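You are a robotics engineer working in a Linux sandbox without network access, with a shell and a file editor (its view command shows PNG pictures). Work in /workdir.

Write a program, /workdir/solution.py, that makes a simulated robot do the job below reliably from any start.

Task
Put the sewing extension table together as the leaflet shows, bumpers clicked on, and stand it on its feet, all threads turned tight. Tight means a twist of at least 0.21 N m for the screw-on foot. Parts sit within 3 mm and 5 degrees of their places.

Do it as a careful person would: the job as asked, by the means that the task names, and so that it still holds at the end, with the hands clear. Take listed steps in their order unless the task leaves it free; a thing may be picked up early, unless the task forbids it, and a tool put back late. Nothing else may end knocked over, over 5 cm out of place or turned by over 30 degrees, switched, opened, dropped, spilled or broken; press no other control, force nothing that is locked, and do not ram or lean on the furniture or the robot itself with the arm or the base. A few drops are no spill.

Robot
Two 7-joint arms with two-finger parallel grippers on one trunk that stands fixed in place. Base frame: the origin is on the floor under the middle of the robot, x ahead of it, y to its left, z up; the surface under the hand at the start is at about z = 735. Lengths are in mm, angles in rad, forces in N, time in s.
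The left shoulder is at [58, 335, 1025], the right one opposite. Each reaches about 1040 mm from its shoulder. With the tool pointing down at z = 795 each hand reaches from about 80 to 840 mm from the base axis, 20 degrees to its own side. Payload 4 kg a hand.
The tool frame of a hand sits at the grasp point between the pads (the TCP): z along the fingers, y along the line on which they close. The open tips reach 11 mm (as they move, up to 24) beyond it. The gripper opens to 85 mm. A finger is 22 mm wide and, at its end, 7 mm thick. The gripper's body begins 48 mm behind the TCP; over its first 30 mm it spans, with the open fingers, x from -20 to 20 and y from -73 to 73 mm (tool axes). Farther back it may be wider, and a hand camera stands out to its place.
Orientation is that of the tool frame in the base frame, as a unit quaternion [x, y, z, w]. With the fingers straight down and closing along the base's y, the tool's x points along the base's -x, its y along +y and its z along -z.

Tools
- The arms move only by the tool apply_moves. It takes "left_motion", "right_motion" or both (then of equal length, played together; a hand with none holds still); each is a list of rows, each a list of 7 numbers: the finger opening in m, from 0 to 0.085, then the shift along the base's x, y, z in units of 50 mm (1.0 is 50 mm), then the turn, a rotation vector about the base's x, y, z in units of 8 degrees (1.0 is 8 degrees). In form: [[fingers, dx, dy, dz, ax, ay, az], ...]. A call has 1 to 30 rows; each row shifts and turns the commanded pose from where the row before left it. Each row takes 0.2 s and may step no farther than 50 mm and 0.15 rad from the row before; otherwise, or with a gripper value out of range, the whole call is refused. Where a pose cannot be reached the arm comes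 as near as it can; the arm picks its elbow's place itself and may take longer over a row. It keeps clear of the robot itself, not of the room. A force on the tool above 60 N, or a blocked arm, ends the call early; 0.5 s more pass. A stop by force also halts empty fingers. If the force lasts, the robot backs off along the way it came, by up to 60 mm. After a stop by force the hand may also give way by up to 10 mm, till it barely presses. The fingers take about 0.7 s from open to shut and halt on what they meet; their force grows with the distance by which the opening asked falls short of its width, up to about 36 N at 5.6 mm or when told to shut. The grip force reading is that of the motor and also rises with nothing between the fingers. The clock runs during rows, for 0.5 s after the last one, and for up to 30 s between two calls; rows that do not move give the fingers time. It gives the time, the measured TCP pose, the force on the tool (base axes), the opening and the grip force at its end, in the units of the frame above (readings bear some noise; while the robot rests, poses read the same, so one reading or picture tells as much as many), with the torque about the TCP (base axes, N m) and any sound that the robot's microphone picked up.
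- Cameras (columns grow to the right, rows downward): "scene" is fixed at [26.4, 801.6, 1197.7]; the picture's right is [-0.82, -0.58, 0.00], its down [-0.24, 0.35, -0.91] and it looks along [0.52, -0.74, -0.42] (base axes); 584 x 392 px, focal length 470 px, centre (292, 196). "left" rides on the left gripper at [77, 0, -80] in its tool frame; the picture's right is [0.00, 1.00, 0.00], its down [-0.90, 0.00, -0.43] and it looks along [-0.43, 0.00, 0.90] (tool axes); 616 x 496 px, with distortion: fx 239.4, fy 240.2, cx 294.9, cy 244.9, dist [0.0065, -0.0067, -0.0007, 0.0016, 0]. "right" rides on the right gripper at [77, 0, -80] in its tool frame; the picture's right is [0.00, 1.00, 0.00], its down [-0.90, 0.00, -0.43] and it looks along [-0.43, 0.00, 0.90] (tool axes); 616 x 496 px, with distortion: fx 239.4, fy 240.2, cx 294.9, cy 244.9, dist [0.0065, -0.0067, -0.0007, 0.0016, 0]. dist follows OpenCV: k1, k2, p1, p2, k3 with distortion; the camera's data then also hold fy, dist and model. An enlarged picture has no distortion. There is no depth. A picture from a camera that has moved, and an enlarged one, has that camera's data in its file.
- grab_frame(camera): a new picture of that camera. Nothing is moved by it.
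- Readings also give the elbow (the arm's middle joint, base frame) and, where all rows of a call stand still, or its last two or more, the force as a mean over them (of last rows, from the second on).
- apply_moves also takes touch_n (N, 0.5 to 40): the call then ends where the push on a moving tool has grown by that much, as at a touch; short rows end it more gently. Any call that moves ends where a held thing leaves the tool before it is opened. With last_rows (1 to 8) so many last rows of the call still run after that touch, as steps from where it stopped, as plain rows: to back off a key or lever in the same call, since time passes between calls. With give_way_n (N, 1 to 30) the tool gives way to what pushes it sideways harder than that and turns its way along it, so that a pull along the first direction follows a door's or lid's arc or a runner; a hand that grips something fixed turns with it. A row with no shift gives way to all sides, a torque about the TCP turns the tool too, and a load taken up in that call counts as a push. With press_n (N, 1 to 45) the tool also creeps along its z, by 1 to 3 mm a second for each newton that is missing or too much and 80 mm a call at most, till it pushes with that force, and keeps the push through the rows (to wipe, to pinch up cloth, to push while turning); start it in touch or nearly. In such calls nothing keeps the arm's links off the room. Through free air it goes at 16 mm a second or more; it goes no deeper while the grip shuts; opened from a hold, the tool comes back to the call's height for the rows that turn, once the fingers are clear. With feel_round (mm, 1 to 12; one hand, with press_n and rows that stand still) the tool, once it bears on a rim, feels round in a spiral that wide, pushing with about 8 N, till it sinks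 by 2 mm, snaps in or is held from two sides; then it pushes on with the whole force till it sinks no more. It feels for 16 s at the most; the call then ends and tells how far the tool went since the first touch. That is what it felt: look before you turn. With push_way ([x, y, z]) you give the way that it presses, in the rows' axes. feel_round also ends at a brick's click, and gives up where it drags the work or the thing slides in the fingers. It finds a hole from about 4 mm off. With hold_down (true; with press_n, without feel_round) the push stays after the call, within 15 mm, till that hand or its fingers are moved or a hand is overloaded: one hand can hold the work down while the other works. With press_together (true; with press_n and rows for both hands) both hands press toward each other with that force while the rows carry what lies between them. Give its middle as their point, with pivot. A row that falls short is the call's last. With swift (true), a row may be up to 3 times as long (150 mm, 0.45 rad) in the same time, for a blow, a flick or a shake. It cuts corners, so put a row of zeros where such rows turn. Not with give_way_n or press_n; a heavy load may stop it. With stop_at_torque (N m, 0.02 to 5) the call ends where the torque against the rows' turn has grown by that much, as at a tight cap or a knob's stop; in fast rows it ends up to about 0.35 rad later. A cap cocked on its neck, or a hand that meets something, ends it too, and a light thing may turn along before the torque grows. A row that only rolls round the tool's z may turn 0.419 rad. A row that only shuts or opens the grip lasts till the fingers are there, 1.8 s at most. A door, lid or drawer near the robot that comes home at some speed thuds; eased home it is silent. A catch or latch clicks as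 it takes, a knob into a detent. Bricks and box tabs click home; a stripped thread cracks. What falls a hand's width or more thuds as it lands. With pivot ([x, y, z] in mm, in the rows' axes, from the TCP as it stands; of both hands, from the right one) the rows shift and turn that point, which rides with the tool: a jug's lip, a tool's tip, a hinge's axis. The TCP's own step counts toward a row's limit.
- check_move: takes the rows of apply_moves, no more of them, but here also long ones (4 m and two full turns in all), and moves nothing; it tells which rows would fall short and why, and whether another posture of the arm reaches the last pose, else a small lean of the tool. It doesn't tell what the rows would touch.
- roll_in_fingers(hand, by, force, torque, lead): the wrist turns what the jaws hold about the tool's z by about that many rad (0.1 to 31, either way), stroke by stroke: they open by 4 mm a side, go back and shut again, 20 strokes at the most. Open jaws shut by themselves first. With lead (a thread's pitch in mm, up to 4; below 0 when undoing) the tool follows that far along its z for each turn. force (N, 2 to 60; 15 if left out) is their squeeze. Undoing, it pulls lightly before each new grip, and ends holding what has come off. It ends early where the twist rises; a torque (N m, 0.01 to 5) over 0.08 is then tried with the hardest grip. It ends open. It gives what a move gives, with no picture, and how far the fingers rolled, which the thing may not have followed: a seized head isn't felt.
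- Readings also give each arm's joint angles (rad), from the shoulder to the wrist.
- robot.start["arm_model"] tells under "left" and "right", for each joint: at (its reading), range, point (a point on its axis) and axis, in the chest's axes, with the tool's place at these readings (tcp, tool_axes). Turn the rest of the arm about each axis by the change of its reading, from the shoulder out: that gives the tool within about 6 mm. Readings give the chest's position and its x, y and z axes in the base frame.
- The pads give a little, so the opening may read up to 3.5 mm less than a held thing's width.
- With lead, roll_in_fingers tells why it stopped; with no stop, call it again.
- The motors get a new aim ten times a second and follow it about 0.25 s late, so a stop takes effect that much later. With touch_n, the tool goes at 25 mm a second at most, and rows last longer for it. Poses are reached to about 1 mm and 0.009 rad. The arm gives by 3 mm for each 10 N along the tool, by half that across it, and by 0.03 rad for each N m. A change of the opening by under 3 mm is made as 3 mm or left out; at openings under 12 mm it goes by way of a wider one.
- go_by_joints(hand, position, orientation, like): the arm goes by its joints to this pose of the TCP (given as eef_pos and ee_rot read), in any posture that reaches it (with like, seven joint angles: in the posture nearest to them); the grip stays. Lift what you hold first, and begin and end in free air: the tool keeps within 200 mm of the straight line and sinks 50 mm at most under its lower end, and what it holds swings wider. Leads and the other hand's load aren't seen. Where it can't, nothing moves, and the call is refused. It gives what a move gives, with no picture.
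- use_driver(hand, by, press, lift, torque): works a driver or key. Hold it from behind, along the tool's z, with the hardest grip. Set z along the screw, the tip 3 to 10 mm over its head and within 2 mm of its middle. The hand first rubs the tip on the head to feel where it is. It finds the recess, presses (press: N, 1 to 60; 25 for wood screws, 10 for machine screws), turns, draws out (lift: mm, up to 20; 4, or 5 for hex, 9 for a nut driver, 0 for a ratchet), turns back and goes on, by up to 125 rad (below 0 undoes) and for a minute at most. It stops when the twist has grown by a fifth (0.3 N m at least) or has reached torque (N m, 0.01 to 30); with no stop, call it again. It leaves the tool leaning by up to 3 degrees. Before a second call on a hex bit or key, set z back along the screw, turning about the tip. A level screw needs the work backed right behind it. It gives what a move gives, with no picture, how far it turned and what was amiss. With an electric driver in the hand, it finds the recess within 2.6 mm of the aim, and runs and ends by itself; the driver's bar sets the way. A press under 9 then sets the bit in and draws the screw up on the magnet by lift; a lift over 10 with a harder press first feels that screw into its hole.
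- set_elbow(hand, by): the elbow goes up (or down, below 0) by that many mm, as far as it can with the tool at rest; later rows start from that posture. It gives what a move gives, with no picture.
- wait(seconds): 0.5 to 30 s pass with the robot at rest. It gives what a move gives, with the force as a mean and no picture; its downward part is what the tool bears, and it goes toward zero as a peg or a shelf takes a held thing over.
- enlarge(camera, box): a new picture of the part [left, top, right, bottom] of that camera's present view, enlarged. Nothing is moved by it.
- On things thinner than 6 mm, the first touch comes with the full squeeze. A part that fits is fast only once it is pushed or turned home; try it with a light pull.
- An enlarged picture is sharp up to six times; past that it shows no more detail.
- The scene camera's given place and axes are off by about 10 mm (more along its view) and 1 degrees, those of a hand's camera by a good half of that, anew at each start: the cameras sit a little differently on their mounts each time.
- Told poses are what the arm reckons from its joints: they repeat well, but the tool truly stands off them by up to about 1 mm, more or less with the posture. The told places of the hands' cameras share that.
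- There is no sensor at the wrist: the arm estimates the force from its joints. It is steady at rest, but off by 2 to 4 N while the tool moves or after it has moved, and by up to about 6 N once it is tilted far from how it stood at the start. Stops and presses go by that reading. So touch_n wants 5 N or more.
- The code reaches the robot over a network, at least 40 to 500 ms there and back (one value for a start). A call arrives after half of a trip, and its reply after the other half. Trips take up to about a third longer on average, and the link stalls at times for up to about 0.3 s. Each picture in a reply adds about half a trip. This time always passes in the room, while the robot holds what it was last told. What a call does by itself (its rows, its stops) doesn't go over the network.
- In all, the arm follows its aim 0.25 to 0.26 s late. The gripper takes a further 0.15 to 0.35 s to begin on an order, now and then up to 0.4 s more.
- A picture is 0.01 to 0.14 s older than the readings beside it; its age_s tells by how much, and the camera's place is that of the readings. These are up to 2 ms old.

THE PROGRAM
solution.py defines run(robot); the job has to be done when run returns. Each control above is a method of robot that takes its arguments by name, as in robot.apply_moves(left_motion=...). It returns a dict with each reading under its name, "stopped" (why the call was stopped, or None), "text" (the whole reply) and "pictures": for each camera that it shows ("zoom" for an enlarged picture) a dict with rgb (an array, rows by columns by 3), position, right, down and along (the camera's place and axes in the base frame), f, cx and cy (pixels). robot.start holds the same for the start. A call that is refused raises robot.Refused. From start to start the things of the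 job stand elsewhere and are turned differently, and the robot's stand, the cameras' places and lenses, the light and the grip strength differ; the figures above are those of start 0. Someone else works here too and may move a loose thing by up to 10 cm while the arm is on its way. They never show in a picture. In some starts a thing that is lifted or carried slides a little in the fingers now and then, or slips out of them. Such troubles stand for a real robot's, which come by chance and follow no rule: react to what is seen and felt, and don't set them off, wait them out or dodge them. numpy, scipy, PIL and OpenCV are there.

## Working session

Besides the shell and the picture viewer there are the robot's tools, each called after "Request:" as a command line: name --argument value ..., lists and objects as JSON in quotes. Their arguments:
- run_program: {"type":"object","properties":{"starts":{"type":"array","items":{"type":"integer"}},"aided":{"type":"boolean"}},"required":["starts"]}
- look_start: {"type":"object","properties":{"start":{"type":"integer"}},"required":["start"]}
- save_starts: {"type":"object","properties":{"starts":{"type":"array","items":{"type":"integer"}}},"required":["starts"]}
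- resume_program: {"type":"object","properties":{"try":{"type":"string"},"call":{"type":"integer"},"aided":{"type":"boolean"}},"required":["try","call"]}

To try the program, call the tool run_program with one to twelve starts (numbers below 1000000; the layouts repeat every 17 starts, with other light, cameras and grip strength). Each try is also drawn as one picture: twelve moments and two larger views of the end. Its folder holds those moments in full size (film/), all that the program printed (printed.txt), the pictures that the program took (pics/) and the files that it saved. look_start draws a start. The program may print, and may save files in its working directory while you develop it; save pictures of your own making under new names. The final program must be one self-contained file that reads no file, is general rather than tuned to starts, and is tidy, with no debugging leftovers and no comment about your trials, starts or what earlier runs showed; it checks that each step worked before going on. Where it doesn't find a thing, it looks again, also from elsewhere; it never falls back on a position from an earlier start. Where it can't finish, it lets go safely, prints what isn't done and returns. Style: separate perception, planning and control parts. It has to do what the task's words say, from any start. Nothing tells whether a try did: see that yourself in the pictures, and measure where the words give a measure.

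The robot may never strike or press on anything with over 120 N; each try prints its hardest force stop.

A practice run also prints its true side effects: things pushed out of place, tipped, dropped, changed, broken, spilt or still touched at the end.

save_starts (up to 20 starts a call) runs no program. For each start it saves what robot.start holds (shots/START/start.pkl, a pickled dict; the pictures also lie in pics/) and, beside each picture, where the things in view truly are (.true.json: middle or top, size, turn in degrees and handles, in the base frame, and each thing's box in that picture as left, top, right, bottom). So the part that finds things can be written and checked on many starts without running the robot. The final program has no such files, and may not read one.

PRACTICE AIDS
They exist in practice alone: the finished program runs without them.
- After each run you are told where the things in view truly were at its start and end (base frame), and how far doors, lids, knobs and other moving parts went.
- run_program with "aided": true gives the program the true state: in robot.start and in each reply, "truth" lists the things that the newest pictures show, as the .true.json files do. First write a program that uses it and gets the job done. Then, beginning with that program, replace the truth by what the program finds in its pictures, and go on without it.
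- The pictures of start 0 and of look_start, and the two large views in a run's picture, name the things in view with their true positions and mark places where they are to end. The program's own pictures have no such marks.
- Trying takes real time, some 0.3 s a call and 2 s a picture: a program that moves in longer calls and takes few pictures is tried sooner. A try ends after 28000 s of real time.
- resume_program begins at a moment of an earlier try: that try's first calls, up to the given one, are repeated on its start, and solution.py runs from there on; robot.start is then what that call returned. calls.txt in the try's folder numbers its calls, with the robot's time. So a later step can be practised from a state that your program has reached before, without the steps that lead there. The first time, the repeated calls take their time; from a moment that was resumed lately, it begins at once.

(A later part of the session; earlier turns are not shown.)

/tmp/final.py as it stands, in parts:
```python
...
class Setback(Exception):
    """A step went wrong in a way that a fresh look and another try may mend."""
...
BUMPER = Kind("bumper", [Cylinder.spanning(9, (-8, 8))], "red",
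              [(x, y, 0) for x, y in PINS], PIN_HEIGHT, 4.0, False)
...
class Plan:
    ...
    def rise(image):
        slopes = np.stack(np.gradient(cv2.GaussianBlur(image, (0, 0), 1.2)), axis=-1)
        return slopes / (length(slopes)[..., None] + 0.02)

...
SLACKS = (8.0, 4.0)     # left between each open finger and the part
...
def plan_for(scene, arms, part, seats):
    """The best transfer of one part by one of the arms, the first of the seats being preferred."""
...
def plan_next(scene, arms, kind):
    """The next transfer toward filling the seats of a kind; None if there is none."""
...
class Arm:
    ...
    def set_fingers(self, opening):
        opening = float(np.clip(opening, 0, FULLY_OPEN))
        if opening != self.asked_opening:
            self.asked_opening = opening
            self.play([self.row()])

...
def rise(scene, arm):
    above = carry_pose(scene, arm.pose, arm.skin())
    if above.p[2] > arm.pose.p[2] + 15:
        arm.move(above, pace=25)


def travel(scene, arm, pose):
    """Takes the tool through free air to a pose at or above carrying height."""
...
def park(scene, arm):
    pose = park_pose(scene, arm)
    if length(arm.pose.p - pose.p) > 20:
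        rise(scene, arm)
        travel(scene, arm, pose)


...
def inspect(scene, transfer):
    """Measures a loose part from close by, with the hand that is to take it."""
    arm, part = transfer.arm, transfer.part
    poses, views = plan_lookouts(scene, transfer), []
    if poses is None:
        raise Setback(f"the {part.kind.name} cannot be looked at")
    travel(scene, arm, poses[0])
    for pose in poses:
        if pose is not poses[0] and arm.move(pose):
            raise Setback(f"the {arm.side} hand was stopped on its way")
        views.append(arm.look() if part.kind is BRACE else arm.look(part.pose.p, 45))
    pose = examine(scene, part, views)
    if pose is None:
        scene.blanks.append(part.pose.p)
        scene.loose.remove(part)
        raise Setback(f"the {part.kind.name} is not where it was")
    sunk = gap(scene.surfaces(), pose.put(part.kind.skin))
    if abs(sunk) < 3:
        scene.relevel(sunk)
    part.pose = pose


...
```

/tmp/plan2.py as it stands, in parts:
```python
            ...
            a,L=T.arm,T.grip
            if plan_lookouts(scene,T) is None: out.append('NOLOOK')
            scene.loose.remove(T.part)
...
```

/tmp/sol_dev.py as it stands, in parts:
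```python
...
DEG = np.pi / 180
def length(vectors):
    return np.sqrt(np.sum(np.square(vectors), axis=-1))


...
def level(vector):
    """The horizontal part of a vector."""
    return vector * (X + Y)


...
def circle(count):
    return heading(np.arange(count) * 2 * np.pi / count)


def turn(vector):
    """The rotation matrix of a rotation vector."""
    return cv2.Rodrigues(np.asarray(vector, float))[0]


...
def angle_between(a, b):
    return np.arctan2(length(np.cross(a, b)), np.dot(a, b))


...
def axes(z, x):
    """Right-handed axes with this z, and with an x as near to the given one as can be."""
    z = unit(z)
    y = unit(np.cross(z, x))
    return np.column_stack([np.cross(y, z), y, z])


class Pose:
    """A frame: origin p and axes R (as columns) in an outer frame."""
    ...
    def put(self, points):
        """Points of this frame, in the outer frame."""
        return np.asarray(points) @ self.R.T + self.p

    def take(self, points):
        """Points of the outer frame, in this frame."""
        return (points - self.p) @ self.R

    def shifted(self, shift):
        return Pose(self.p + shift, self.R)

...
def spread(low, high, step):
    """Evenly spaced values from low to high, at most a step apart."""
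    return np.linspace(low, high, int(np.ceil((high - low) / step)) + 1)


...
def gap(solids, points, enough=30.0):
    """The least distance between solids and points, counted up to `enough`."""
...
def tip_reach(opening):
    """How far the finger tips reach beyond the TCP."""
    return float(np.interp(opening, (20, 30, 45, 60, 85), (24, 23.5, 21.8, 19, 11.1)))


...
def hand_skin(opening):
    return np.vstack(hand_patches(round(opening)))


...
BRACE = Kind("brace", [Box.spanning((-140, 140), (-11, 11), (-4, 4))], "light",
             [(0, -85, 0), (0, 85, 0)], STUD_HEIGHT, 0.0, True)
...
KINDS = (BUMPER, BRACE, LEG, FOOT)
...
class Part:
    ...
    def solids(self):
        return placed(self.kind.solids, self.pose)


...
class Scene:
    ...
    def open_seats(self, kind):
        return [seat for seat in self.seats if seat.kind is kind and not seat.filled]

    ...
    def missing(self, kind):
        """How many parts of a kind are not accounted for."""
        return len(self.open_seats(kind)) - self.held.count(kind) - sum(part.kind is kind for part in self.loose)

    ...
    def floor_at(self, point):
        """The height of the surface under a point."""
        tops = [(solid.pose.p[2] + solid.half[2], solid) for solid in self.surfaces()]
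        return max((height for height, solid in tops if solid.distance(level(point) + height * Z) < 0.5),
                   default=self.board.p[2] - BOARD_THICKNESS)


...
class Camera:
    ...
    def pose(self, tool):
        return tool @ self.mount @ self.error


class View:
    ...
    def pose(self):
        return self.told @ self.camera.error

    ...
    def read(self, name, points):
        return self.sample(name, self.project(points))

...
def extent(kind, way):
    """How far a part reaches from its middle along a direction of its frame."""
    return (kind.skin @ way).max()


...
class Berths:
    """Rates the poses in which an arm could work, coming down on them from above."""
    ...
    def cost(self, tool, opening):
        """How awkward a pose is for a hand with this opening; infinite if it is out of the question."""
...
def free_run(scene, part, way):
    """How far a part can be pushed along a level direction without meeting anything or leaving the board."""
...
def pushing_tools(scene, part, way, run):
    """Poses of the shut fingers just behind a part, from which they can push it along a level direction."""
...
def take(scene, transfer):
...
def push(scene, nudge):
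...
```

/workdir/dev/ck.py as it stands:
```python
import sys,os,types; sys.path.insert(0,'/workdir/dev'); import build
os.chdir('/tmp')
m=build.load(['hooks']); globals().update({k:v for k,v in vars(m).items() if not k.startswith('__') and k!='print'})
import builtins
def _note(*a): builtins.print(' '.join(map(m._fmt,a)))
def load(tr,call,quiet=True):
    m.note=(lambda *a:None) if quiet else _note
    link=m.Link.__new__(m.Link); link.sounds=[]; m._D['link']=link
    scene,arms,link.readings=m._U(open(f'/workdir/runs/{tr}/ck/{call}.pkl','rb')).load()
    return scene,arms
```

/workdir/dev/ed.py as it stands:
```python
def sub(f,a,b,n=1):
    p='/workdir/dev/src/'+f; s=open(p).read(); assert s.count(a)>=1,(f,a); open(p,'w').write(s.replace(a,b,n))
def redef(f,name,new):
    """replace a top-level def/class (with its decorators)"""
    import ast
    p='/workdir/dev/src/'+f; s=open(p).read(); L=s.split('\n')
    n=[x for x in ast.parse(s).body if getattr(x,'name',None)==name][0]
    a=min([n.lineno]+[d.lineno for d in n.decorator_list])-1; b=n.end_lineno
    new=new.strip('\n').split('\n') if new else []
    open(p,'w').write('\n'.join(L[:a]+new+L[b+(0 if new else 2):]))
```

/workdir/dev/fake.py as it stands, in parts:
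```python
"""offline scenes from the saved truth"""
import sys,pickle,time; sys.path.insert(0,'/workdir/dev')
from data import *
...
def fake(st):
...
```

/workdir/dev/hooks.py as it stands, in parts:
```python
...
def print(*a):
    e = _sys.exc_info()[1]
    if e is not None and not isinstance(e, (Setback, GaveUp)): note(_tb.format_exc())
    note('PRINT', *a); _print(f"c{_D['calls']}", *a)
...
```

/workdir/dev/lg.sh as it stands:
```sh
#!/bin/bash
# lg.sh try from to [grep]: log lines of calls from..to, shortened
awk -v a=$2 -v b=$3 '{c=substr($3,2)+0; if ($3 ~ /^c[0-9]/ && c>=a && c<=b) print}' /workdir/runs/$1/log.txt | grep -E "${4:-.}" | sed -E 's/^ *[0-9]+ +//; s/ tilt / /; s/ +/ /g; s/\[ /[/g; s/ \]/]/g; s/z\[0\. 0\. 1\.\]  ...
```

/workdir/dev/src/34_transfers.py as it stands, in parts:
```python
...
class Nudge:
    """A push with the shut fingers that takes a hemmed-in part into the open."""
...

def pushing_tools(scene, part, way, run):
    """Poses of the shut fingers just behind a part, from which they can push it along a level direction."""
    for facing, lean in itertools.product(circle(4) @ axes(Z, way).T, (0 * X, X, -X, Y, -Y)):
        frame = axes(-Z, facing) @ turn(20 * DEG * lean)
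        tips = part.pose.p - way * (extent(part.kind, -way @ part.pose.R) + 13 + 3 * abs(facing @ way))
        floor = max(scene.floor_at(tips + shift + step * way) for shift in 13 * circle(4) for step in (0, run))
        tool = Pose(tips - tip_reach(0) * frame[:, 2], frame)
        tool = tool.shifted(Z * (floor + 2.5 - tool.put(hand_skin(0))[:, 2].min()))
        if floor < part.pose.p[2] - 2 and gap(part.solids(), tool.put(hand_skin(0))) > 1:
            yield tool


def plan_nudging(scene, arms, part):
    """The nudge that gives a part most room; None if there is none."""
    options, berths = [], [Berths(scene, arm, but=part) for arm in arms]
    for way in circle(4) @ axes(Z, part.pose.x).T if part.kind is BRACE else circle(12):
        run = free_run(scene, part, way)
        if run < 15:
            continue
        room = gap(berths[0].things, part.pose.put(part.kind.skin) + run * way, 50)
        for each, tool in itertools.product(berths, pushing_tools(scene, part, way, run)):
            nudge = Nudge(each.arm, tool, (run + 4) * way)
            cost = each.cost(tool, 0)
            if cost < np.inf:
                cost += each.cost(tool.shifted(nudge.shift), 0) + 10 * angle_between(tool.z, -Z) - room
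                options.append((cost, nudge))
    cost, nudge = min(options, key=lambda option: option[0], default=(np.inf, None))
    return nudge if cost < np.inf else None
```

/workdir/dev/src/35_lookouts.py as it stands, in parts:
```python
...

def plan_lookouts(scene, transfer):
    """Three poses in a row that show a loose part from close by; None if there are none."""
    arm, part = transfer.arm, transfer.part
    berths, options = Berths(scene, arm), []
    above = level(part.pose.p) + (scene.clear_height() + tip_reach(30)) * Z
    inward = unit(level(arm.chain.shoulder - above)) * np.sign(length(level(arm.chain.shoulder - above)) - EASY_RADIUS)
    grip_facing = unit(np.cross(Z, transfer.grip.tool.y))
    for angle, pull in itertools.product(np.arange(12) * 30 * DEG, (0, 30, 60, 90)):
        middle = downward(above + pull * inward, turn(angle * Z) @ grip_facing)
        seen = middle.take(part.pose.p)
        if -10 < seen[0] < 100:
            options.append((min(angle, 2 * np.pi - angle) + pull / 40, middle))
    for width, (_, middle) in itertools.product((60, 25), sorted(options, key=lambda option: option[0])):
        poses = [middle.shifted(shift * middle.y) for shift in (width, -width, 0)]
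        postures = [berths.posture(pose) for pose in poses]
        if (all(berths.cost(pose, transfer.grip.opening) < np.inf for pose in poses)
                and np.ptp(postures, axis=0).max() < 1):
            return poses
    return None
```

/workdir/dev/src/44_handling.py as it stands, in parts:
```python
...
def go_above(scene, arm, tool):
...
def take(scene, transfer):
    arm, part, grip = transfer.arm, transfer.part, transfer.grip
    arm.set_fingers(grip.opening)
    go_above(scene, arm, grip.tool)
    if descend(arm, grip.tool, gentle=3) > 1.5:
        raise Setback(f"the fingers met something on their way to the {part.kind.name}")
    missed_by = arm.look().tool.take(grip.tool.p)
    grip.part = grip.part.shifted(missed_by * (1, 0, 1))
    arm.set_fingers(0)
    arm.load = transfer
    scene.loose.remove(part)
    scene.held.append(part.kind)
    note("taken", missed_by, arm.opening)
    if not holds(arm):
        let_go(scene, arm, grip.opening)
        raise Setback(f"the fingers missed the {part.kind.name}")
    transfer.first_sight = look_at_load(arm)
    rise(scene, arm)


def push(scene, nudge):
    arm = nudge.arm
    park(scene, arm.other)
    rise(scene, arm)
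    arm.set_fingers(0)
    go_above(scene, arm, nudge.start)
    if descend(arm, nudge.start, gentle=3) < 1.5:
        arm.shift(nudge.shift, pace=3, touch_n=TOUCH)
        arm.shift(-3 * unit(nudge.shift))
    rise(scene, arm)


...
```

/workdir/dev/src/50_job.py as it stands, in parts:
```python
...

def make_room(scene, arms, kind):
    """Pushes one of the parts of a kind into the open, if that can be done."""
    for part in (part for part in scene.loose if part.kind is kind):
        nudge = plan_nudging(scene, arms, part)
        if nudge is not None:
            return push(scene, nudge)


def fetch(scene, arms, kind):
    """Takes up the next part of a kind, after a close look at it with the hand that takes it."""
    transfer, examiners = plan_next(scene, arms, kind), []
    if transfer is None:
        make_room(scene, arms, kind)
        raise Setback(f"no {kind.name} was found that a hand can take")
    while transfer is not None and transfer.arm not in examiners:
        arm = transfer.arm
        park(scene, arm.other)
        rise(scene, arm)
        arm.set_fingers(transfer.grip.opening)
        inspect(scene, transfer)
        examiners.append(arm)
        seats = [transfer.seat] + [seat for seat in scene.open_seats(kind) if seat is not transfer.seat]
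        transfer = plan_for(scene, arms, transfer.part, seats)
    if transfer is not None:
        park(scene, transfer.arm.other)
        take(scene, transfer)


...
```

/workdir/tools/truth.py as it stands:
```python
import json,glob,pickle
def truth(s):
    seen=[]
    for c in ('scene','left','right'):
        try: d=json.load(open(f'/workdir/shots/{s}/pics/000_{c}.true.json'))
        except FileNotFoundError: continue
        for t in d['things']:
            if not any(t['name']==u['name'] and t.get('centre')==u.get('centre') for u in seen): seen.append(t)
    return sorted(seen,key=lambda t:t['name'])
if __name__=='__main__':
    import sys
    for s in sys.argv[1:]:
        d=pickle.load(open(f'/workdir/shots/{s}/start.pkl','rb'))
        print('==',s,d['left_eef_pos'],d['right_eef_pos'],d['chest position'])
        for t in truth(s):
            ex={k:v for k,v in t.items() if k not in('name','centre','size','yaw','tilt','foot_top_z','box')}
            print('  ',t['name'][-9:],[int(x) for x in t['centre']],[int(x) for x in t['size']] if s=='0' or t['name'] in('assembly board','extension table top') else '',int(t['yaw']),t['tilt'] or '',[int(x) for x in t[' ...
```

```bash
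cd /workdir; cat > /tmp/d5.py <<'EOF'
import sys; sys.path.insert(0,'/workdir/dev')
from fake import *
for seed,kn in((44,'foot'),(211,'foot'),(86,'bumper')):
    scene,arms=fake(seed%17); K={k.name:k for k in KINDS}
    scene.loose=[Part(K[n],Pose(p,R)) for n,p,R in pickle.load(open(f'/tmp/np{seed}{kn}.pkl','rb'))]
    for k in KINDS:
        for s in scene.open_seats(k)[:scene.missing(k)]: s.filled=True
    part=[p for p in scene.loose if p.kind.name==kn][0]
    print(seed,part.pose.p,[(p.kind.name,(p.pose.p-part.pose.p).round()) for p in scene.loose if 0<length(p.pose.p-part.pose.p)<150])
    B=[Berths(scene,a,but=part) for a in arms]
    for way in circle(12):
        run=free_run(scene,part,way); tools=list(pushing_tools(scene,part,way,run))
        rooms=[min(gap(B[0].things,t.put(hand_skin(0))+r*Z) for r in (0,15,35,70)) for t in tools]
        print('  ',(way@scene.top.R).round(1),run,len(tools),np.round(max(rooms,default=-99),1),[sum(b.cost(t,0)<np.inf for t in tools) for b in B],[sum(b.cost(t,0)+b.cost(t.shifted((run+4)*way),0)<np.inf for t in tools) for b in B])
EOF
python3 /tmp/d5.py
```

```text
44 [426.11 261.53 763.8 ] []
   [0. 1. 0.] 50.0 12 -7.5 [0, 0] [np.int64(0), np.int64(0)]
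   [-0.5  0.9  0. ] 50.0 10 -3.6 [0, 0] [np.int64(0), np.int64(0)]
   [-0.9  0.5  0. ] 50.0 12 0.1 [0, 0] [np.int64(0), 0]
   [-1.  0.  0.] 50.0 10 9.8 [np.int64(8), np.int64(7)] [np.int64(0), np.int64(0)]
   [-0.9 -0.5  0. ] 5.0 10 19.7 [np.int64(8), np.int64(7)] [np.int64(8), np.int64(7)]
   [-0.5 -0.9  0. ] 0.0 10 29.9 [np.int64(9), np.int64(4)] [np.int64(9), np.int64(4)]
   [-0. -1.  0.] 0.0 10 27.6 [np.int64(8), np.int64(2)] [np.int64(8), np.int64(2)]
   [ 0.5 -0.9  0. ] 0.0 10 24.8 [np.int64(9), np.int64(1)] [np.int64(9), np.int64(1)]
   [ 0.9 -0.5  0. ] 5.0 12 17.5 [np.int64(8), 0] [np.int64(2), 0]
   [ 1. -0.  0.] 50.0 10 -1.3 [0, 0] [np.int64(0), np.int64(0)]
   [0.9 0.5 0. ] 50.0 10 -4.6 [0, 0] [np.int64(0), np.int64(0)]
   [0.5 0.9 0. ] 50.0 12 -9.2 [0, 0] [np.int64(0), np.int64(0)]
211 [344.53 179.89 763.8 ] []
   [1.  0.3 0. ] 0.0 10 6.3 [np.int64(2), np.int64(3)] [np.int64(2), np.int64(3)]
   [0.7 0.7 0. ] 0.0 10 19.3 [np.int64(2), np.int64(5)] [np.int64(2), np.int64(3)]
   [0.2 1.  0. ] 0.0 10 24.9 [np.int64(8), np.int64(8)] [np.int64(8), np.int64(8)]
   [-0.3  1.   0. ] 0.0 12 30.0 [np.int64(8), np.int64(9)] [np.int64(8), np.int64(9)]
   [-0.7  0.7  0. ] 0.0 10 22.9 [np.int64(10), np.int64(9)] [np.int64(10), np.int64(9)]
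   [-1.   0.2  0. ] 5.0 12 13.0 [np.int64(8), np.int64(12)] [np.int64(8), np.int64(12)]
   [-1.  -0.3  0. ] 50.0 12 -0.7 [0, 0] [np.int64(0), np.int64(0)]
   [-0.7 -0.7  0. ] 50.0 10 -2.5 [0, 0] [np.int64(0), np.int64(0)]
   [-0.2 -1.   0. ] 50.0 12 -2.5 [0, 0] [np.int64(0), np.int64(0)]
   [ 0.3 -1.   0. ] 50.0 12 -3.6 [0, 0] [np.int64(0), np.int64(0)]
   [ 0.7 -0.7  0. ] 50.0 10 -5.8 [0, 0] [np.int64(0), np.int64(0)]
   [ 1.  -0.2  0. ] 50.0 12 -1.3 [0, 0] [np.int64(0), np.int64(0)]
86 [643.12 279.6  752.83] [('brace', array([-108.,  -21.,   -5.])), ('leg', array([44., 37., 14.]))]
   [-0.  1.  0.] 35.0 16 5.4 [np.int64(4), 0] [np.int64(0), 0]
   [-0.5  0.9  0. ] 35.0 14 -2.5 [0, 0] [np.int64(0), 0]
   [-0.9  0.5  0. ] 40.0 12 -2.5 [0, 0] [np.int64(0), 0]
   [-1. -0.  0.] 50.0 12 -2.5 [0, 0] [np.int64(0), 0]
   [-0.9 -0.5  0. ] 50.0 12 -2.5 [0, 0] [np.int64(0), 0]
   [-0.5 -0.9  0. ] 50.0 12 -1.9 [0, 0] [np.int64(0), 0]
   [ 0. -1.  0.] 10.0 16 3.0 [np.int64(2), 0] [np.int64(0), 0]
   [ 0.5 -0.9  0. ] 0.0 14 8.2 [np.int64(4), 0] [np.int64(4), 0]
   [ 0.9 -0.5  0. ] 0.0 12 10.9 [np.int64(4), 0] [np.int64(4), 0]
   [1. 0. 0.] 0.0 12 14.5 [np.int64(6), 0] [np.int64(6), 0]
   [0.9 0.5 0. ] 0.0 12 20.9 [np.int64(9), 0] [np.int64(9), 0]
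   [0.5 0.9 0. ] 0.0 12 12.8 [np.int64(11), 0] [np.int64(11), 0]
```

```bash
cd /workdir; python3 - <<'EOF'
import sys; sys.path.insert(0,'dev')
from ed import *
redef('34_transfers.py','pushing_tools','''
def pushing_tools(scene, part, way, run):
    """Poses of the shut fingers just behind a part, from which they can push it along a level direction."""
    leans = np.vstack([0 * X, 18 * DEG * circle(4), 34 * DEG * circle(4)])
    for facing, lean in itertools.product(circle(4) @ axes(Z, way).T, leans):
        frame = axes(-Z, facing) @ turn(lean)
        tips = part.pose.p - way * (extent(part.kind, -way @ part.pose.R) + 11 + 4 * abs(facing @ way))
        floor = max(scene.floor_at(tips + shift + step * way) for shift in 13 * circle(4) for step in (0, run))
        tool = Pose(tips - tip_reach(0) * frame[:, 2], frame)
        tool = tool.shifted(Z * (floor + 2.5 - tool.put(hand_skin(0))[:, 2].min()))
        if floor < part.pose.p[2] - 2 and gap(part.solids(), tool.put(hand_skin(0))) > 1:
            yield tool
''')
redef('34_transfers.py','plan_nudging','''
def plan_nudging(scene, arms, part):
    """The nudge that gives a part most room; None if there is none."""
    options, berths = [], [Berths(scene, arm, but=part) for arm in arms]
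    things, points = berths[0].things, part.pose.put(part.kind.skin)
    for way in circle(4) @ axes(Z, part.pose.x).T if part.kind is BRACE else circle(24):
        longest = free_run(scene, part, way)
        for tool in pushing_tools(scene, part, way, longest) if longest > 10 else ():
            hand = tool.put(hand_skin(0))
            runs = list(itertools.takewhile(lambda run: gap(things, hand + run * way) > 3, spread(0, longest, 10)))
            if len(runs) > 2:
                gain = gap(things, points + runs[-1] * way, 50) + 0.1 * runs[-1] - 10 * angle_between(tool.z, -Z)
                options.append((gain, tool, runs[-1] * way))
    for _, tool, shift in sorted(options, key=lambda option: -option[0]):
        for each in berths:
            if each.cost(tool, 0) + each.cost(tool.shifted(shift), 0) < np.inf:
                return Nudge(each.arm, tool, shift)
    return None
''')
redef('50_job.py','make_room','''
def make_room(scene, arms, kind):
    """Pushes a part of a kind, or else one that lies next to it, into the open, if that can be done."""
    wanted = [part for part in scene.loose if part.kind is kind]
    beside = [part for part in scene.loose if part.kind is not kind
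              and any(gap(part.solids(), other.pose.put(kind.skin)) < 25 for other in wanted)]
    for part in wanted + beside:
        nudge = plan_nudging(scene, arms, part)
        if nudge is not None:
            push(scene, nudge)
            return
''')
EOF
export OMP_NUM_THREADS=1 OPENBLAS_NUM_THREADS=1; (timeout 560 python3 /tmp/plan2.py "[44,86]" 0 > /tmp/p1.txt 2>&1 &  timeout 560 python3 /tmp/plan2.py "[205,211,216]" 10 > /tmp/p2.txt 2>&1; wait);  cat /tmp/p1.txt /tmp/p2.txt | sed 's/array//g'
cat > /tmp/d6.py <<'EOF'
exec(open('/tmp/plan2.py').read().replace("out.append('NOLOOK')","print('NOLOOK',T.arm.side,T.part.pose.p,T.grip.tool.z,scene.board.take(T.part.pose.p),length(level(T.part.pose.p-T.arm.chain.shoulder)))"))
EOF
python3 /tmp/d6.py "[103]" 0
```

```text
44 10 [l180>90][l90>0]LR|LL|LL[r90>0]LR|LLR<NUDGE left [10. 39.  0.] [-0.5  0.1 -0.8] 1s>[l90>0]L| 26s worst 8.2
86 1 [r90>0]L<NUDGE left [20.  0.  0.] [ 0.  -0.3 -1. ] 1s>[l90>90][l90>0]L|LR|[l90>0]LLRR|L[l90>90][l90>0]LRR| 23s worst 4.2
205 1 [r90>0]L[r180>90][l90>0]L|LR|LRRR|LRR<NUDGE left [ 13. -48.   0.] [-0.5 -0.1 -0.8] 1s>[l90>90][l90>0]L| 34s worst 8.7
211 7 [l0>0]L[l180>90][l90>0]L|LL|L[r90>90][r90>0]RLR|L[l0>0]R[r24>0]R<NUDGE left [-29.   8.   0.] [ 0.1  0.3 -1. ] 1s><NUDGE left [-48.  13.   0.] [ 0.1  0.5 -0.8] 1s>[r90>90][r90>0]R| 65s worst 11.0
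216 12 R<NUDGE left [50.  0.  0.] [ 0.  -0.3 -1. ] 1s>[r90>180][l180>90][l90>0]L|RR|LL[l90>90][r90>0]R[r90>0]R|L[r180>90][l90>0]LR[r37>0]R| 55s worst 9.7
NOLOOK right [427.81 485.91 749.3 ] [ 0.36  0.61 -0.71] [-112.7  429.     5.3] 895.0282450779666
103 1 [l180>90][l90>0]LR|LR|LRRR|LL[r90>0]RR| 16s worst 8.0
```

```bash
cd /workdir; python3 - <<'EOF'
import sys; sys.path.insert(0,'dev')
from ed import *
sub('35_lookouts.py','''def plan_lookouts(scene, transfer):
    """Three poses in a row that show a loose part from close by; None if there are none."""
    arm, part = transfer.arm, transfer.part
    berths, options = Berths(scene, arm), []
''','''def plan_lookouts(scene, arm, transfer):
    """Three poses in a row that show a loose part from close by; None if there are none."""
    part, berths, options = transfer.part, Berths(scene, arm), []
''')
sub('42_looking.py','''    """Measures a loose part from close by, with the hand that is to take it."""
    arm, part = transfer.arm, transfer.part
    poses, views = plan_lookouts(scene, transfer), []
    if poses is None:
        raise Setback(f"the {part.kind.name} cannot be looked at")
    travel(scene, arm, poses[0])
''','''    """Measures a loose part from close by, if possible with the hand that is to take it."""
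    part, views = transfer.part, []
    for arm in (transfer.arm, transfer.arm.other):
        poses = plan_lookouts(scene, arm, transfer)
        if poses is not None:
            break
    else:
        raise Setback(f"the {part.kind.name} cannot be looked at")
    get_ready(scene, arm, transfer.grip.opening)
    travel(scene, arm, poses[0])
''')
s=open('dev/src/40_arms.py').read()
s+='''

def get_ready(scene, arm, opening):
    """Takes the other hand out of the way, lifts this one and sets its fingers."""
    park(scene, arm.other)
    rise(scene, arm)
    arm.set_fingers(opening)
'''
open('dev/src/40_arms.py','w').write(s)
redef('50_job.py','fetch','''
def fetch(scene, arms, kind):
    """Takes up the next part of a kind, after a close look at it with the hand that takes it."""
    transfer, examiners = plan_next(scene, arms, kind), []
    if transfer is None:
        make_room(scene, arms, kind)
        raise Setback(f"no {kind.name} was found that a hand can take")
    while transfer is not None and transfer.arm not in examiners:
        inspect(scene, transfer)
        examiners.append(transfer.arm)
        seats = [transfer.seat] + [seat for seat in scene.open_seats(kind) if seat is not transfer.seat]
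        transfer = plan_for(scene, arms, transfer.part, seats)
    if transfer is not None:
        take(scene, transfer)
''')
sub('44_handling.py','''    arm.set_fingers(grip.opening)
    go_above(scene, arm, grip.tool)
''','''    get_ready(scene, arm, grip.opening)
    go_above(scene, arm, grip.tool)
''')
sub('44_handling.py','''    park(scene, arm.other)
    rise(scene, arm)
    arm.set_fingers(0)
''','''    get_ready(scene, arm, 0)
''')
sub('44_handling.py','''    park(scene, arm.other)
    rise(scene, arm)
    arm.set_fingers(BUMPER.width + 2 * SLACKS[0])
''','''    get_ready(scene, arm, BUMPER.width + 2 * SLACKS[0])
''')
sub('48_turning.py','''    park(scene, arm.other)
    rise(scene, arm)
    arm.set_fingers(haul.opening)
''','''    get_ready(scene, arm, haul.opening)
''')
EOF
sed -i 's/plan_lookouts(scene,T) is None/plan_lookouts(scene,T.arm,T) is None and plan_lookouts(scene,T.arm.other,T) is None/' /tmp/plan2.py; python3 /tmp/plan2.py "[103,1]" 0; python3 dev/final.py /tmp/final.py; python3 dev/lint.py /tmp/final.py; python3 dev/build.py hooks
```

```text
103 1 [l180>90][l90>0]LR|LR|LRRR|LL[r90>0]RR| 17s worst 8.2
1 1 [r90>0]LR|LR|LLRR|LLRR| 5s worst 1.4
2732 lines
2842 lines
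```

Request:
run_program --starts '[52,41,42,43,46,47,49,50]'

```text
start 52: the program ran to its end; ended at 2121 s after 1045 calls; force stops 0; side effects: none; picture: runs/021_start52/film.png
truly, at the start (base frame, mm): extension table top middle [533.0, 55.0, 778.0], turned -91.0 degrees; table brace middle [535.0, 259.0, 748.0], turned -2.0 degrees; table brace middle [531.0, -150.0, 748.0], turned 0.0 degrees; table leg middle [703.0, 125.0, 767.0], turned 151.0 degrees; table leg middle [433.0, -278.0, 767.0], turned 67.0 degrees; table leg middle [687.0, 317.0, 767.0], turned 141.0 degrees; table leg middle [636.0, -327.0, 767.0], turned 124.0 degrees; red bumper middle [354.0, 267.0, 744.0], turned -89.0 degrees; red bumper middle [537.0, -344.0, 752.0], turned -131.0 degrees; screw-on foot middle [494.0, 407.0, 753.0], turned 62.0 degrees; screw-on foot middle [569.0, -246.0, 753.0], turned 109.0 degrees; screw-on foot middle [686.0, 483.0, 744.0], turned 23.0 degrees; screw-on foot middle [585.0, -383.0, 744.0], turned -177.0 degrees; assembly board middle [533.0, 55.0, 739.0], turned -91.0 degrees; leaflet middle [854.0, 50.0, 868.0], turned -88.0 degrees
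truly, at the end (base frame, mm): extension table top middle [512.0, 251.0, 788.0], turned 180.0 degrees; table brace middle [512.0, 337.0, 812.0], turned 0.0 degrees; table leg middle [638.0, 166.0, 785.0], turned -82.0 degrees; table leg middle [388.0, 336.0, 785.0], turned 0.0 degrees; table leg middle [637.0, 337.0, 785.0], turned -7.0 degrees; table leg middle [388.0, 167.0, 785.0], turned -37.0 degrees; red bumper middle [474.0, 223.0, 807.0], turned -125.0 degrees; screw-on foot middle [637.0, 336.0, 753.0], turned -77.0 degrees; screw-on foot middle [387.0, 336.0, 753.0], turned 46.0 degrees; screw-on foot middle [637.0, 166.0, 753.0], turned -41.0 degrees; screw-on foot middle [387.0, 166.0, 753.0], turned 68.0 degrees
c110 Trying again: the bumper slid in the fingers.
c267 Trying again: the brace did not go on.
c286 Trying again: the brace did not go on.
c335 Trying again: the right hand was stopped on its way: stopped (right hand): the held thing left the tool; the commanded pose is now the measured one.
c435 Trying again: the leg did not go on.
c1045 Done: the table is put together and stands on its feet.

start 41: the program ran to its end; ended at 1918 s after 880 calls; force stops 0; side effects: none; picture: runs/021_start41/film.png
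truly, at the start (base frame, mm): extension table top middle [400.0, 101.0, 778.0], turned -18.0 degrees; table brace middle [387.0, 290.0, 748.0], turned 0.0 degrees; table brace middle [392.0, -120.0, 748.0], turned 2.0 degrees; table leg middle [400.0, 336.0, 767.0], turned 28.0 degrees; table leg middle [523.0, -219.0, 767.0], turned 67.0 degrees; table leg middle [340.0, 353.0, 767.0], turned 74.0 degrees; table leg middle [358.0, -167.0, 767.0], turned -173.0 degrees; red bumper middle [246.0, 441.0, 752.0], turned 127.0 degrees; red bumper middle [525.0, -273.0, 752.0], turned 42.0 degrees; screw-on foot middle [531.0, 494.0, 750.0], turned 91.0 degrees; screw-on foot middle [388.0, -325.0, 749.0], turned 29.0 degrees; screw-on foot middle [360.0, 408.0, 753.0], turned 14.0 degrees; screw-on foot middle [266.0, -232.0, 753.0], turned 116.0 degrees; assembly board middle [389.0, 85.0, 739.0], turned -89.0 degrees; leaflet middle [742.0, -22.0, 868.0], turned -95.0 degrees
truly, at the end (base frame, mm): extension table top middle [369.0, 324.0, 788.0], turned 1.0 degrees; table brace middle [371.0, 239.0, 812.0], turned 1.0 degrees; table leg middle [495.0, 241.0, 785.0], turned -29.0 degrees; table leg middle [492.0, 411.0, 785.0], turned -77.0 degrees; table leg middle [246.0, 237.0, 785.0], turned 51.0 degrees; red bumper middle [408.0, 297.0, 807.0], turned -85.0 degrees; screw-on foot middle [245.0, 238.0, 753.0], turned 25.0 degrees; screw-on foot middle [243.0, 407.0, 753.0], turned -94.0 degrees; screw-on foot middle [493.0, 411.0, 753.0], turned -64.0 degrees; screw-on foot middle [495.0, 241.0, 753.0], turned 170.0 degrees
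c880 Done: the table is put together and stands on its feet.

start 42: the program ran to its end; ended at 2062 s after 966 calls; force stops 0; side effects: none; picture: runs/021_start42/film.png
truly, at the start (base frame, mm): extension table top middle [460.0, 43.0, 778.0], turned 180.0 degrees; table brace middle [378.0, 304.0, 748.0], turned -1.0 degrees; table brace middle [380.0, -106.0, 748.0], turned 1.0 degrees; table leg middle [332.0, 416.0, 767.0], turned 5.0 degrees; table leg middle [478.0, -276.0, 767.0], turned 2.0 degrees; table leg middle [400.0, 254.0, 767.0], turned 46.0 degrees; table leg middle [260.0, -199.0, 767.0], turned -3.0 degrees; red bumper middle [289.0, 447.0, 752.0], turned 85.0 degrees; red bumper middle [326.0, -165.0, 752.0], turned 63.0 degrees; screw-on foot middle [446.0, 492.0, 753.0], turned 87.0 degrees; screw-on foot middle [536.0, -268.0, 753.0], turned -61.0 degrees; screw-on foot middle [512.0, 533.0, 744.0], turned 119.0 degrees; screw-on foot middle [315.0, -334.0, 744.0], turned 29.0 degrees; assembly board middle [379.0, 99.0, 739.0], turned -90.0 degrees; leaflet middle [746.0, 137.0, 868.0], turned -87.0 degrees
truly, at the end (base frame, mm): extension table top middle [398.0, 289.0, 788.0], turned 180.0 degrees; table brace middle [398.0, 375.0, 812.0], turned 0.0 degrees; table leg middle [522.0, 203.0, 785.0], turned 37.0 degrees; table leg middle [272.0, 206.0, 785.0], turned -121.0 degrees; table leg middle [274.0, 376.0, 785.0], turned -59.0 degrees; screw-on foot middle [522.0, 204.0, 753.0], turned 147.0 degrees; screw-on foot middle [274.0, 375.0, 753.0], turned 177.0 degrees; screw-on foot middle [272.0, 205.0, 753.0], turned 115.0 degrees
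c139 Trying again: the left hand was stopped on its way: stopped (left hand): the held thing left the tool; the commanded pose is now the measured one.
c192 Trying again: the brace slipped out of the fingers.
c431 Trying again: the fingers missed the foot.
c966 Done: the table is put together and stands on its feet.

start 43: the program ran to its end; ended at 2077 s after 849 calls; force stops 0; side effects: none; picture: runs/021_start43/film.png
truly, at the start (base frame, mm): extension table top middle [391.0, 140.0, 778.0], turned -88.0 degrees; table brace middle [253.0, 468.0, 748.0], turned -86.0 degrees; table brace middle [397.0, -65.0, 748.0], turned 3.0 degrees; table leg middle [466.0, 538.0, 767.0], turned 48.0 degrees; table leg middle [530.0, 109.0, 767.0], turned 155.0 degrees; table leg middle [580.0, 522.0, 745.0], turned 87.0 degrees; table leg middle [529.0, 14.0, 767.0], turned 180.0 degrees; red bumper middle [221.0, 215.0, 752.0], turned 74.0 degrees; red bumper middle [346.0, -321.0, 743.0], turned 16.0 degrees; screw-on foot middle [548.0, 473.0, 753.0], turned -87.0 degrees; screw-on foot middle [333.0, -207.0, 753.0], turned 67.0 degrees; screw-on foot middle [482.0, 402.0, 753.0], turned 64.0 degrees; screw-on foot middle [525.0, -125.0, 753.0], turned -96.0 degrees; assembly board middle [391.0, 140.0, 739.0], turned -88.0 degrees; leaflet middle [720.0, 74.0, 868.0], turned -81.0 degrees
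truly, at the end (base frame, mm): extension table top middle [366.0, 333.0, 788.0], turned -178.0 degrees; table brace middle [362.0, 417.0, 812.0], turned -178.0 degrees; table leg middle [237.0, 412.0, 785.0], turned 139.0 degrees; table leg middle [487.0, 423.0, 785.0], turned 28.0 degrees; table leg middle [494.0, 253.0, 785.0], turned -65.0 degrees; table leg middle [244.0, 243.0, 785.0], turned -55.0 degrees; screw-on foot middle [244.0, 243.0, 753.0], turned 104.0 degrees; screw-on foot middle [237.0, 413.0, 753.0], turned -145.0 degrees; screw-on foot middle [487.0, 423.0, 753.0], turned -76.0 degrees; screw-on foot middle [494.0, 253.0, 753.0], turned -137.0 degrees
c849 Done: the table is put together and stands on its feet.

start 46: the program ran to its end; ended at 1988 s after 934 calls; force stops 0; side effects: none; picture: runs/021_start46/film.png
truly, at the start (base frame, mm): extension table top middle [434.0, 51.0, 778.0], turned -91.0 degrees; table brace middle [436.0, 256.0, 748.0], turned -2.0 degrees; table brace middle [433.0, -154.0, 748.0], turned 0.0 degrees; table leg middle [484.0, 326.0, 767.0], turned 66.0 degrees; table leg middle [276.0, -8.0, 767.0], turned -102.0 degrees; table leg middle [591.0, 154.0, 767.0], turned -68.0 degrees; table leg middle [507.0, -383.0, 745.0], turned -1.0 degrees; red bumper middle [274.0, 331.0, 752.0], turned -91.0 degrees; red bumper middle [477.0, -193.0, 752.0], turned -116.0 degrees; screw-on foot middle [321.0, 307.0, 753.0], turned 113.0 degrees; screw-on foot middle [581.0, -41.0, 753.0], turned -24.0 degrees; screw-on foot middle [419.0, 433.0, 753.0], turned 32.0 degrees; screw-on foot middle [423.0, -355.0, 750.0], turned 61.0 degrees; assembly board middle [434.0, 51.0, 739.0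], turned -91.0 degrees; leaflet middle [786.0, 14.0, 868.0], turned -73.0 degrees
truly, at the end (base frame, mm): extension table top middle [419.0, 293.0, 788.0], turned 179.0 degrees; table brace middle [421.0, 378.0, 812.0], turned -1.0 degrees; table leg middle [297.0, 381.0, 785.0], turned -140.0 degrees; table leg middle [292.0, 211.0, 785.0], turned -160.0 degrees; table leg middle [543.0, 205.0, 785.0], turned -159.0 degrees; screw-on foot middle [542.0, 205.0, 753.0], turned -145.0 degrees; screw-on foot middle [292.0, 211.0, 753.0], turned -24.0 degrees; screw-on foot middle [296.0, 381.0, 753.0], turned 168.0 degrees
c107 Trying again: the fingers missed the bumper.
c251 Trying again: the leg did not go on.
c934 Done: the table is put together and stands on its feet.

start 47: the program ran to its end; ended at 2100 s after 858 calls; force stops 0; side effects: none; picture: runs/021_start47/film.png
truly, at the start (base frame, mm): extension table top middle [596.0, 105.0, 778.0], turned 81.0 degrees; table brace middle [367.0, 467.0, 748.0], turned -87.0 degrees; table brace middle [368.0, 23.0, 748.0], turned 92.0 degrees; table leg middle [589.0, 345.0, 767.0], turned 168.0 degrees; table leg middle [586.0, -245.0, 767.0], turned 60.0 degrees; table leg middle [479.0, 522.0, 767.0], turned -98.0 degrees; table leg middle [603.0, -169.0, 767.0], turned 80.0 degrees; red bumper middle [709.0, 325.0, 744.0], turned 88.0 degrees; red bumper middle [533.0, -237.0, 752.0], turned 24.0 degrees; screw-on foot middle [377.0, 232.0, 753.0], turned -136.0 degrees; screw-on foot middle [660.0, -247.0, 753.0], turned 98.0 degrees; screw-on foot middle [669.0, 412.0, 753.0], turned 76.0 degrees; screw-on foot middle [554.0, -169.0, 753.0], turned 81.0 degrees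; assembly board middle [530.0, 150.0, 739.0], turned -90.0 degrees
truly, at the end (base frame, mm): extension table top middle [558.0, 394.0, 788.0], turned 1.0 degrees; table brace middle [559.0, 309.0, 812.0], turned 1.0 degrees; table leg middle [681.0, 481.0, 785.0], turned -44.0 degrees; table leg middle [431.0, 477.0, 785.0], turned -25.0 degrees; table leg middle [684.0, 312.0, 785.0], turned -149.0 degrees; table leg middle [434.0, 306.0, 785.0], turned 89.0 degrees; screw-on foot middle [681.0, 481.0, 753.0], turned 83.0 degrees; screw-on foot middle [434.0, 307.0, 753.0], turned 158.0 degrees; screw-on foot middle [684.0, 311.0, 753.0], turned -116.0 degrees; screw-on foot middle [431.0, 477.0, 753.0], turned 61.0 degrees
c858 Done: the table is put together and stands on its feet.

start 49: the program ran to its end; ended at 2240 s after 987 calls; force stops 0; side effects: none; picture: runs/021_start49/film.png
truly, at the start (base frame, mm): extension table top middle [541.0, -38.0, 778.0], turned -91.0 degrees; table brace middle [544.0, 167.0, 748.0], turned -2.0 degrees; table brace middle [494.0, -249.0, 748.0], turned 7.0 degrees; table leg middle [551.0, 246.0, 767.0], turned 177.0 degrees; table leg middle [703.0, -351.0, 767.0], turned -152.0 degrees; table leg middle [705.0, 102.0, 767.0], turned 35.0 degrees; table leg middle [393.0, -324.0, 767.0], turned 23.0 degrees; red bumper middle [590.0, 281.0, 752.0], turned 98.0 degrees; red bumper middle [668.0, -245.0, 752.0], turned 105.0 degrees; screw-on foot middle [366.0, 113.0, 750.0], turned 113.0 degrees; screw-on foot middle [391.0, -182.0, 753.0], turned 32.0 degrees; screw-on foot middle [438.0, 323.0, 753.0], turned 70.0 degrees; screw-on foot middle [458.0, -402.0, 753.0],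 turned -52.0 degrees; assembly board middle [541.0, -38.0, 739.0], turned -91.0 degrees
truly, at the end (base frame, mm): extension table top middle [566.0, 238.0, 788.0], turned -2.0 degrees; table brace middle [563.0, 153.0, 812.0], turned 178.0 degrees; table leg middle [439.0, 157.0, 785.0], turned 20.0 degrees; table leg middle [693.0, 319.0, 785.0], turned 43.0 degrees; table leg middle [443.0, 326.0, 785.0], turned -51.0 degrees; table leg middle [689.0, 149.0, 785.0], turned -131.0 degrees; red bumper middle [603.0, 209.0, 807.0], turned 177.0 degrees; screw-on foot middle [438.0, 157.0, 753.0], turned -166.0 degrees; screw-on foot middle [688.0, 149.0, 753.0], turned 24.0 degrees; screw-on foot middle [443.0, 327.0, 753.0], turned 73.0 degrees; screw-on foot middle [693.0, 319.0, 753.0], turned 133.0 degrees
c146 Trying again: the fingers met something on their way to the brace.
c249 Trying again: the leg slipped out of the fingers.
c456 Trying again: the foot met something on its way down.
c987 Done: the table is put together and stands on its feet.

start 50: the program ran to its end; ended at 2066 s after 896 calls; force stops 0; side effects: none; picture: runs/021_start50/film.png
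truly, at the start (base frame, mm): extension table top middle [439.0, 57.0, 778.0], turned -90.0 degrees; table brace middle [440.0, 262.0, 748.0], turned -1.0 degrees; table brace middle [596.0, -14.0, 748.0], turned -98.0 degrees; table leg middle [484.0, 387.0, 767.0], turned -40.0 degrees; table leg middle [578.0, -201.0, 767.0], turned -172.0 degrees; table leg middle [604.0, 301.0, 767.0], turned -115.0 degrees; table leg middle [344.0, -182.0, 767.0], turned -120.0 degrees; red bumper middle [605.0, 455.0, 752.0], turned 59.0 degrees; red bumper middle [352.0, -292.0, 752.0], turned -118.0 degrees; screw-on foot middle [545.0, 340.0, 753.0], turned 144.0 degrees; screw-on foot middle [614.0, -306.0, 750.0], turned 28.0 degrees; screw-on foot middle [273.0, 173.0, 753.0], turned 36.0 degrees; screw-on foot middle [399.0, -332.0, 753.0], turned 136.0 degrees; assembly board middle [439.0, 57.0, 739.0], turned -90.0 degrees; leaflet middle [797.0, 17.0, 868.0], turned -76.0 degrees
truly, at the end (base frame, mm): extension table top middle [413.0, 248.0, 788.0], turned -179.0 degrees; table brace middle [412.0, 333.0, 812.0], turned 1.0 degrees; table leg middle [290.0, 161.0, 785.0], turned -131.0 degrees; table leg middle [287.0, 331.0, 785.0], turned -112.0 degrees; table leg middle [539.0, 165.0, 785.0], turned 160.0 degrees; screw-on foot middle [287.0, 332.0, 753.0], turned 66.0 degrees; screw-on foot middle [289.0, 162.0, 753.0], turned 163.0 degrees; screw-on foot middle [539.0, 165.0, 753.0], turned 118.0 degrees
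c241 Trying again: the leg did not go on.
c896 Done: the table is put together and stands on its feet.
```

```bash
cd /workdir; G="plan_next|examine|taken|PRINT|in hand|slide|heard|probe|line up|slip on|seat "; W=170 dev/lg.sh 021_start52 215 470 "$G" | cut -c1-170
```

```text
409.4 c217 v81 taken [0.93 -0.48 0.21] 21.90
409.4 c218 v82 in hand <[-29.39 -0.1 21.81] [-0. -0.23] m0.96 c18.0 n118 d0.52>
419.5 c223 v84 line up 0.69 [0.06 -0.62 0.04]
420.3 c225 v85 line up 0.90 [-0.7 0.22 -0.04]
421.2 c227 v86 line up 0.82 [-0.28 -0.8 -0.36]
422.1 c229 v87 line up 0.55 [0.24 0.47 -0.24]
422.1 c230 v88 in hand <[-28.79 -0.19 22.79] [-0. -0.88] m0.98 c16.9 n125 d0.60>
422.1 c230 v88 slide 1.32
424.5 c231 v88 probe [0. 0. 0.] 5.89 [-0.48 0.3 -5.89]
428.6 c233 v88 slip on [-0.78 -0.1 -0.19] [-0.5 1.2 5.6]
431.1 c236 v89 seat brace <[617.47 53.26 754.14] [-0.14 -0.02] m0.93 c14.1 n170 d0.65> [0.12 -0.49 -0.13]
431.1 c236 v89 plan_next right brace P[531.3 -150. 748.16] z[0. 0.03 1.] yaw 0.27 direct [0. -85. 4.] tool P[501.3 -150.14 769.66] z[0. 0. -1.] yaw -179.73 slack 8.0
452.6 c245 v92 examine P[531.16 -149.97 747.57] z[-0. 0. 1.] yaw 0.39 moved [-0.14 0.03 -0.59]
460.4 c249 v93 taken [0.96 0.49 -0.53] 21.90
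460.4 c250 v94 in hand <[-28.64 0.37 22.7] [0.01 -0.1] m0.78 c17.4 n109 d1.07>
471.0 c255 v96 line up 1.23 [0.45 0.48 -0.47]
471.9 c257 v97 line up 0.96 [0.43 0.15 -0.05]
472.8 c259 v98 line up 0.75 [-0.59 0.46 -0.48]
473.7 c261 v99 line up 0.63 [-0.03 0.38 -0.04]
474.6 c263 v100 in hand <[-28.64 0. 24.08] [0. 3.2] m0.63 c5.9 n99 d0.65>
474.6 c263 v100 slide 1.77
476.9 c264 v100 probe [0. 0. 0.] 6.07 [-0.76 0.54 -6.07]
482.8 c267 v100 PRINT Trying again: the brace did not go on.
490.4 c274 v102 line up 0.78 [-0.26 -0.43 -0.15]
491.3 c276 v103 line up 1.13 [0.49 -0.06 -0.13]
492.1 c278 v104 line up 1.15 [0.51 0.05 0.11]
493.0 c280 v105 line up 1.24 [-0.31 -0.53 0.68]
493.9 c282 v106 in hand <[-28.77 0.19 24.81] [0. 0.14] m0.74 c8.5 n117 d0.81>
493.9 c282 v106 slide 1.36
496.2 c283 v106 probe [0. 0. 0.] 7.08 [-0.11 -0.02 -7.08]
502.0 c286 v106 PRINT Trying again: the brace did not go on.
557.3 c322 v118 plan_next right brace P[397.95 -168.05 747.68] z[-0.01 -0. 1.] yaw -90.21 direct [0. -85. 4.] tool P[398.07 -138.05 769.18] z[0. 0. -1.] yaw 89.79 slack 8
574.2 c328 v121 examine P[398.05 -168.09 746.72] yaw -90.20 moved [0.1 -0.04 -0.96]
581.5 c332 v122 taken [0.38 -0.02 -0.34] 21.90
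581.5 c333 v123 in hand <[-30.3 0.29 21.54] [0. -0.33] m0.75 c14.7 n115 d0.78>
585.6 c335 v123 PRINT Trying again: the right hand was stopped on its way: stopped (right hand): the held thing left the tool; the commanded pose is now the measured one.
630.5 c364 v134 plan_next left brace P[467.91 11.91 754.29] z[-0.05 -0.02 1.] yaw 99.39 direct [0. -85. 4.] tool P[472.81 -17.69 775.79] z[0. 0. -1.] yaw -80.61 slack 8.0
650.0 c372 v137 examine P[467.3 12.28 754.46] z[-0. 0. 1.] yaw 99.06 moved [-0.61 0.38 0.17]
657.0 c376 v138 taken [0.6 0.85 -0.31] 21.90
657.0 c377 v139 in hand <[-29.19 -0.17 22.21] [-0. -0.26] m0.98 c25.8 n123 d0.56>
662.1 c382 v141 line up 0.55 [-0.08 0.26 0.59]
662.1 c383 v142 in hand <[-29.27 0.1 21.78] [0. -0.09] m0.94 c17.8 n118 d0.57>
662.1 c383 v142 slide 0.48
664.3 c384 v142 probe [0. 0. 0.] 5.57 [-0.12 0.25 -5.57]
668.6 c386 v142 slip on [-0.22 0.05 0.83] [-0.5 0.3 7.8]
671.7 c389 v143 seat brace <[448.88 57.47 753.42] [0.15 0.] m0.92 c15.5 n167 d0.63> [-0.04 -0.01 -0.16]
671.7 c389 v143 plan_next left leg P[686.16 317.08 767.35] z[-0. 0. 1.] yaw 0.00 direct [-125. 85. 31.] tool P[686.16 317.08 787.25] z[0. 0. -1.] yaw -45.00 slack 8.0
677.4 c395 v146 examine P[686.12 317.13 766.99] z[0. -0. 1.] yaw 0.00 moved [-0.04 0.05 -0.36]
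685.4 c399 v147 taken [-0.5 -0.6 -0.65] 21.90
685.4 c400 v148 in hand <[0.04 -0.2 19.45] [0.02 -2.07] m1.00 c6.0 n35 d2.40>
691.8 c405 v150 line up 0.34 [0.1 0.29 0.66]
691.8 c406 v151 in hand <[-0.09 -0.17 19.61] [0.02 -1.91] m1.00 c4.6 n36 d2.31>
691.8 c406 v151 slide 0.08
694.0 c407 v151 probe [0. 0. 0.] 5.81 [-0.87 -0.47 -5.81]
697.7 c409 v151 slip on [-0.07 -0.57 1.39] [-2. 0.1 8.5]
700.2 c413 v153 seat leg <[620.34 179.59 780.48] [0.05 0.03] m0.98 c4.4 n57 d0.76> [0. 0.4 -0.6]
700.2 c413 v153 plan_next left leg P[701.9 125.01 768.45] z[0.02 -0. 1.] yaw -0.03 direct [-125. -85. 31.] tool P[701.9 125.01 788.35] z[0. 0. -1.] yaw -90.00 slack 8.0
704.7 c419 v156 examine P[702.64 125.27 766.88] yaw -0.00 moved [0.74 0.26 -1.56]
712.2 c423 v157 taken [-0.11 0.11 -0.35] 20.40
712.2 c424 v158 in hand <[0.38 -0.15 19.47] [0.01 -0.43] m1.00 c5.1 n30 d2.55>
720.1 c429 v160 line up 0.79 [0.62 0.3 0.99]
721.0 c431 v161 line up 0.53 [-0.19 -0.04 1.01]
721.0 c432 v162 in hand <[0.42 -0.16 19.42] [0.02 -0.45] m1.00 c3.8 n30 d2.55>
721.0 c432 v162 slide 0.02
723.2 c433 v162 probe [0. 0. 0.] 5.29 [0.48 0.11 -5.29]
725.7 c435 v162 PRINT Trying again: the leg did not go on.
733.5 c442 v164 line up 0.51 [0.47 -0.17 0.58]
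733.5 c443 v165 in hand <[0.44 -0.17 19.38] [0.01 -0.45] m1.00 c3.8 n30 d2.55>
733.5 c443 v165 slide 0.04
735.9 c444 v165 probe [0. 0. 0.] 5.98 [-0.05 0.3 -5.98]
740.7 c447 v165 slip on [-0.05 -0.1 0.32] [-1.8 0.8 9.1]
744.0 c451 v167 seat leg <[450.68 181.85 779.13] [-0. 0.02] m0.97 c5.9 n37 d0.80> [-0. 0.13 -1.28]
```

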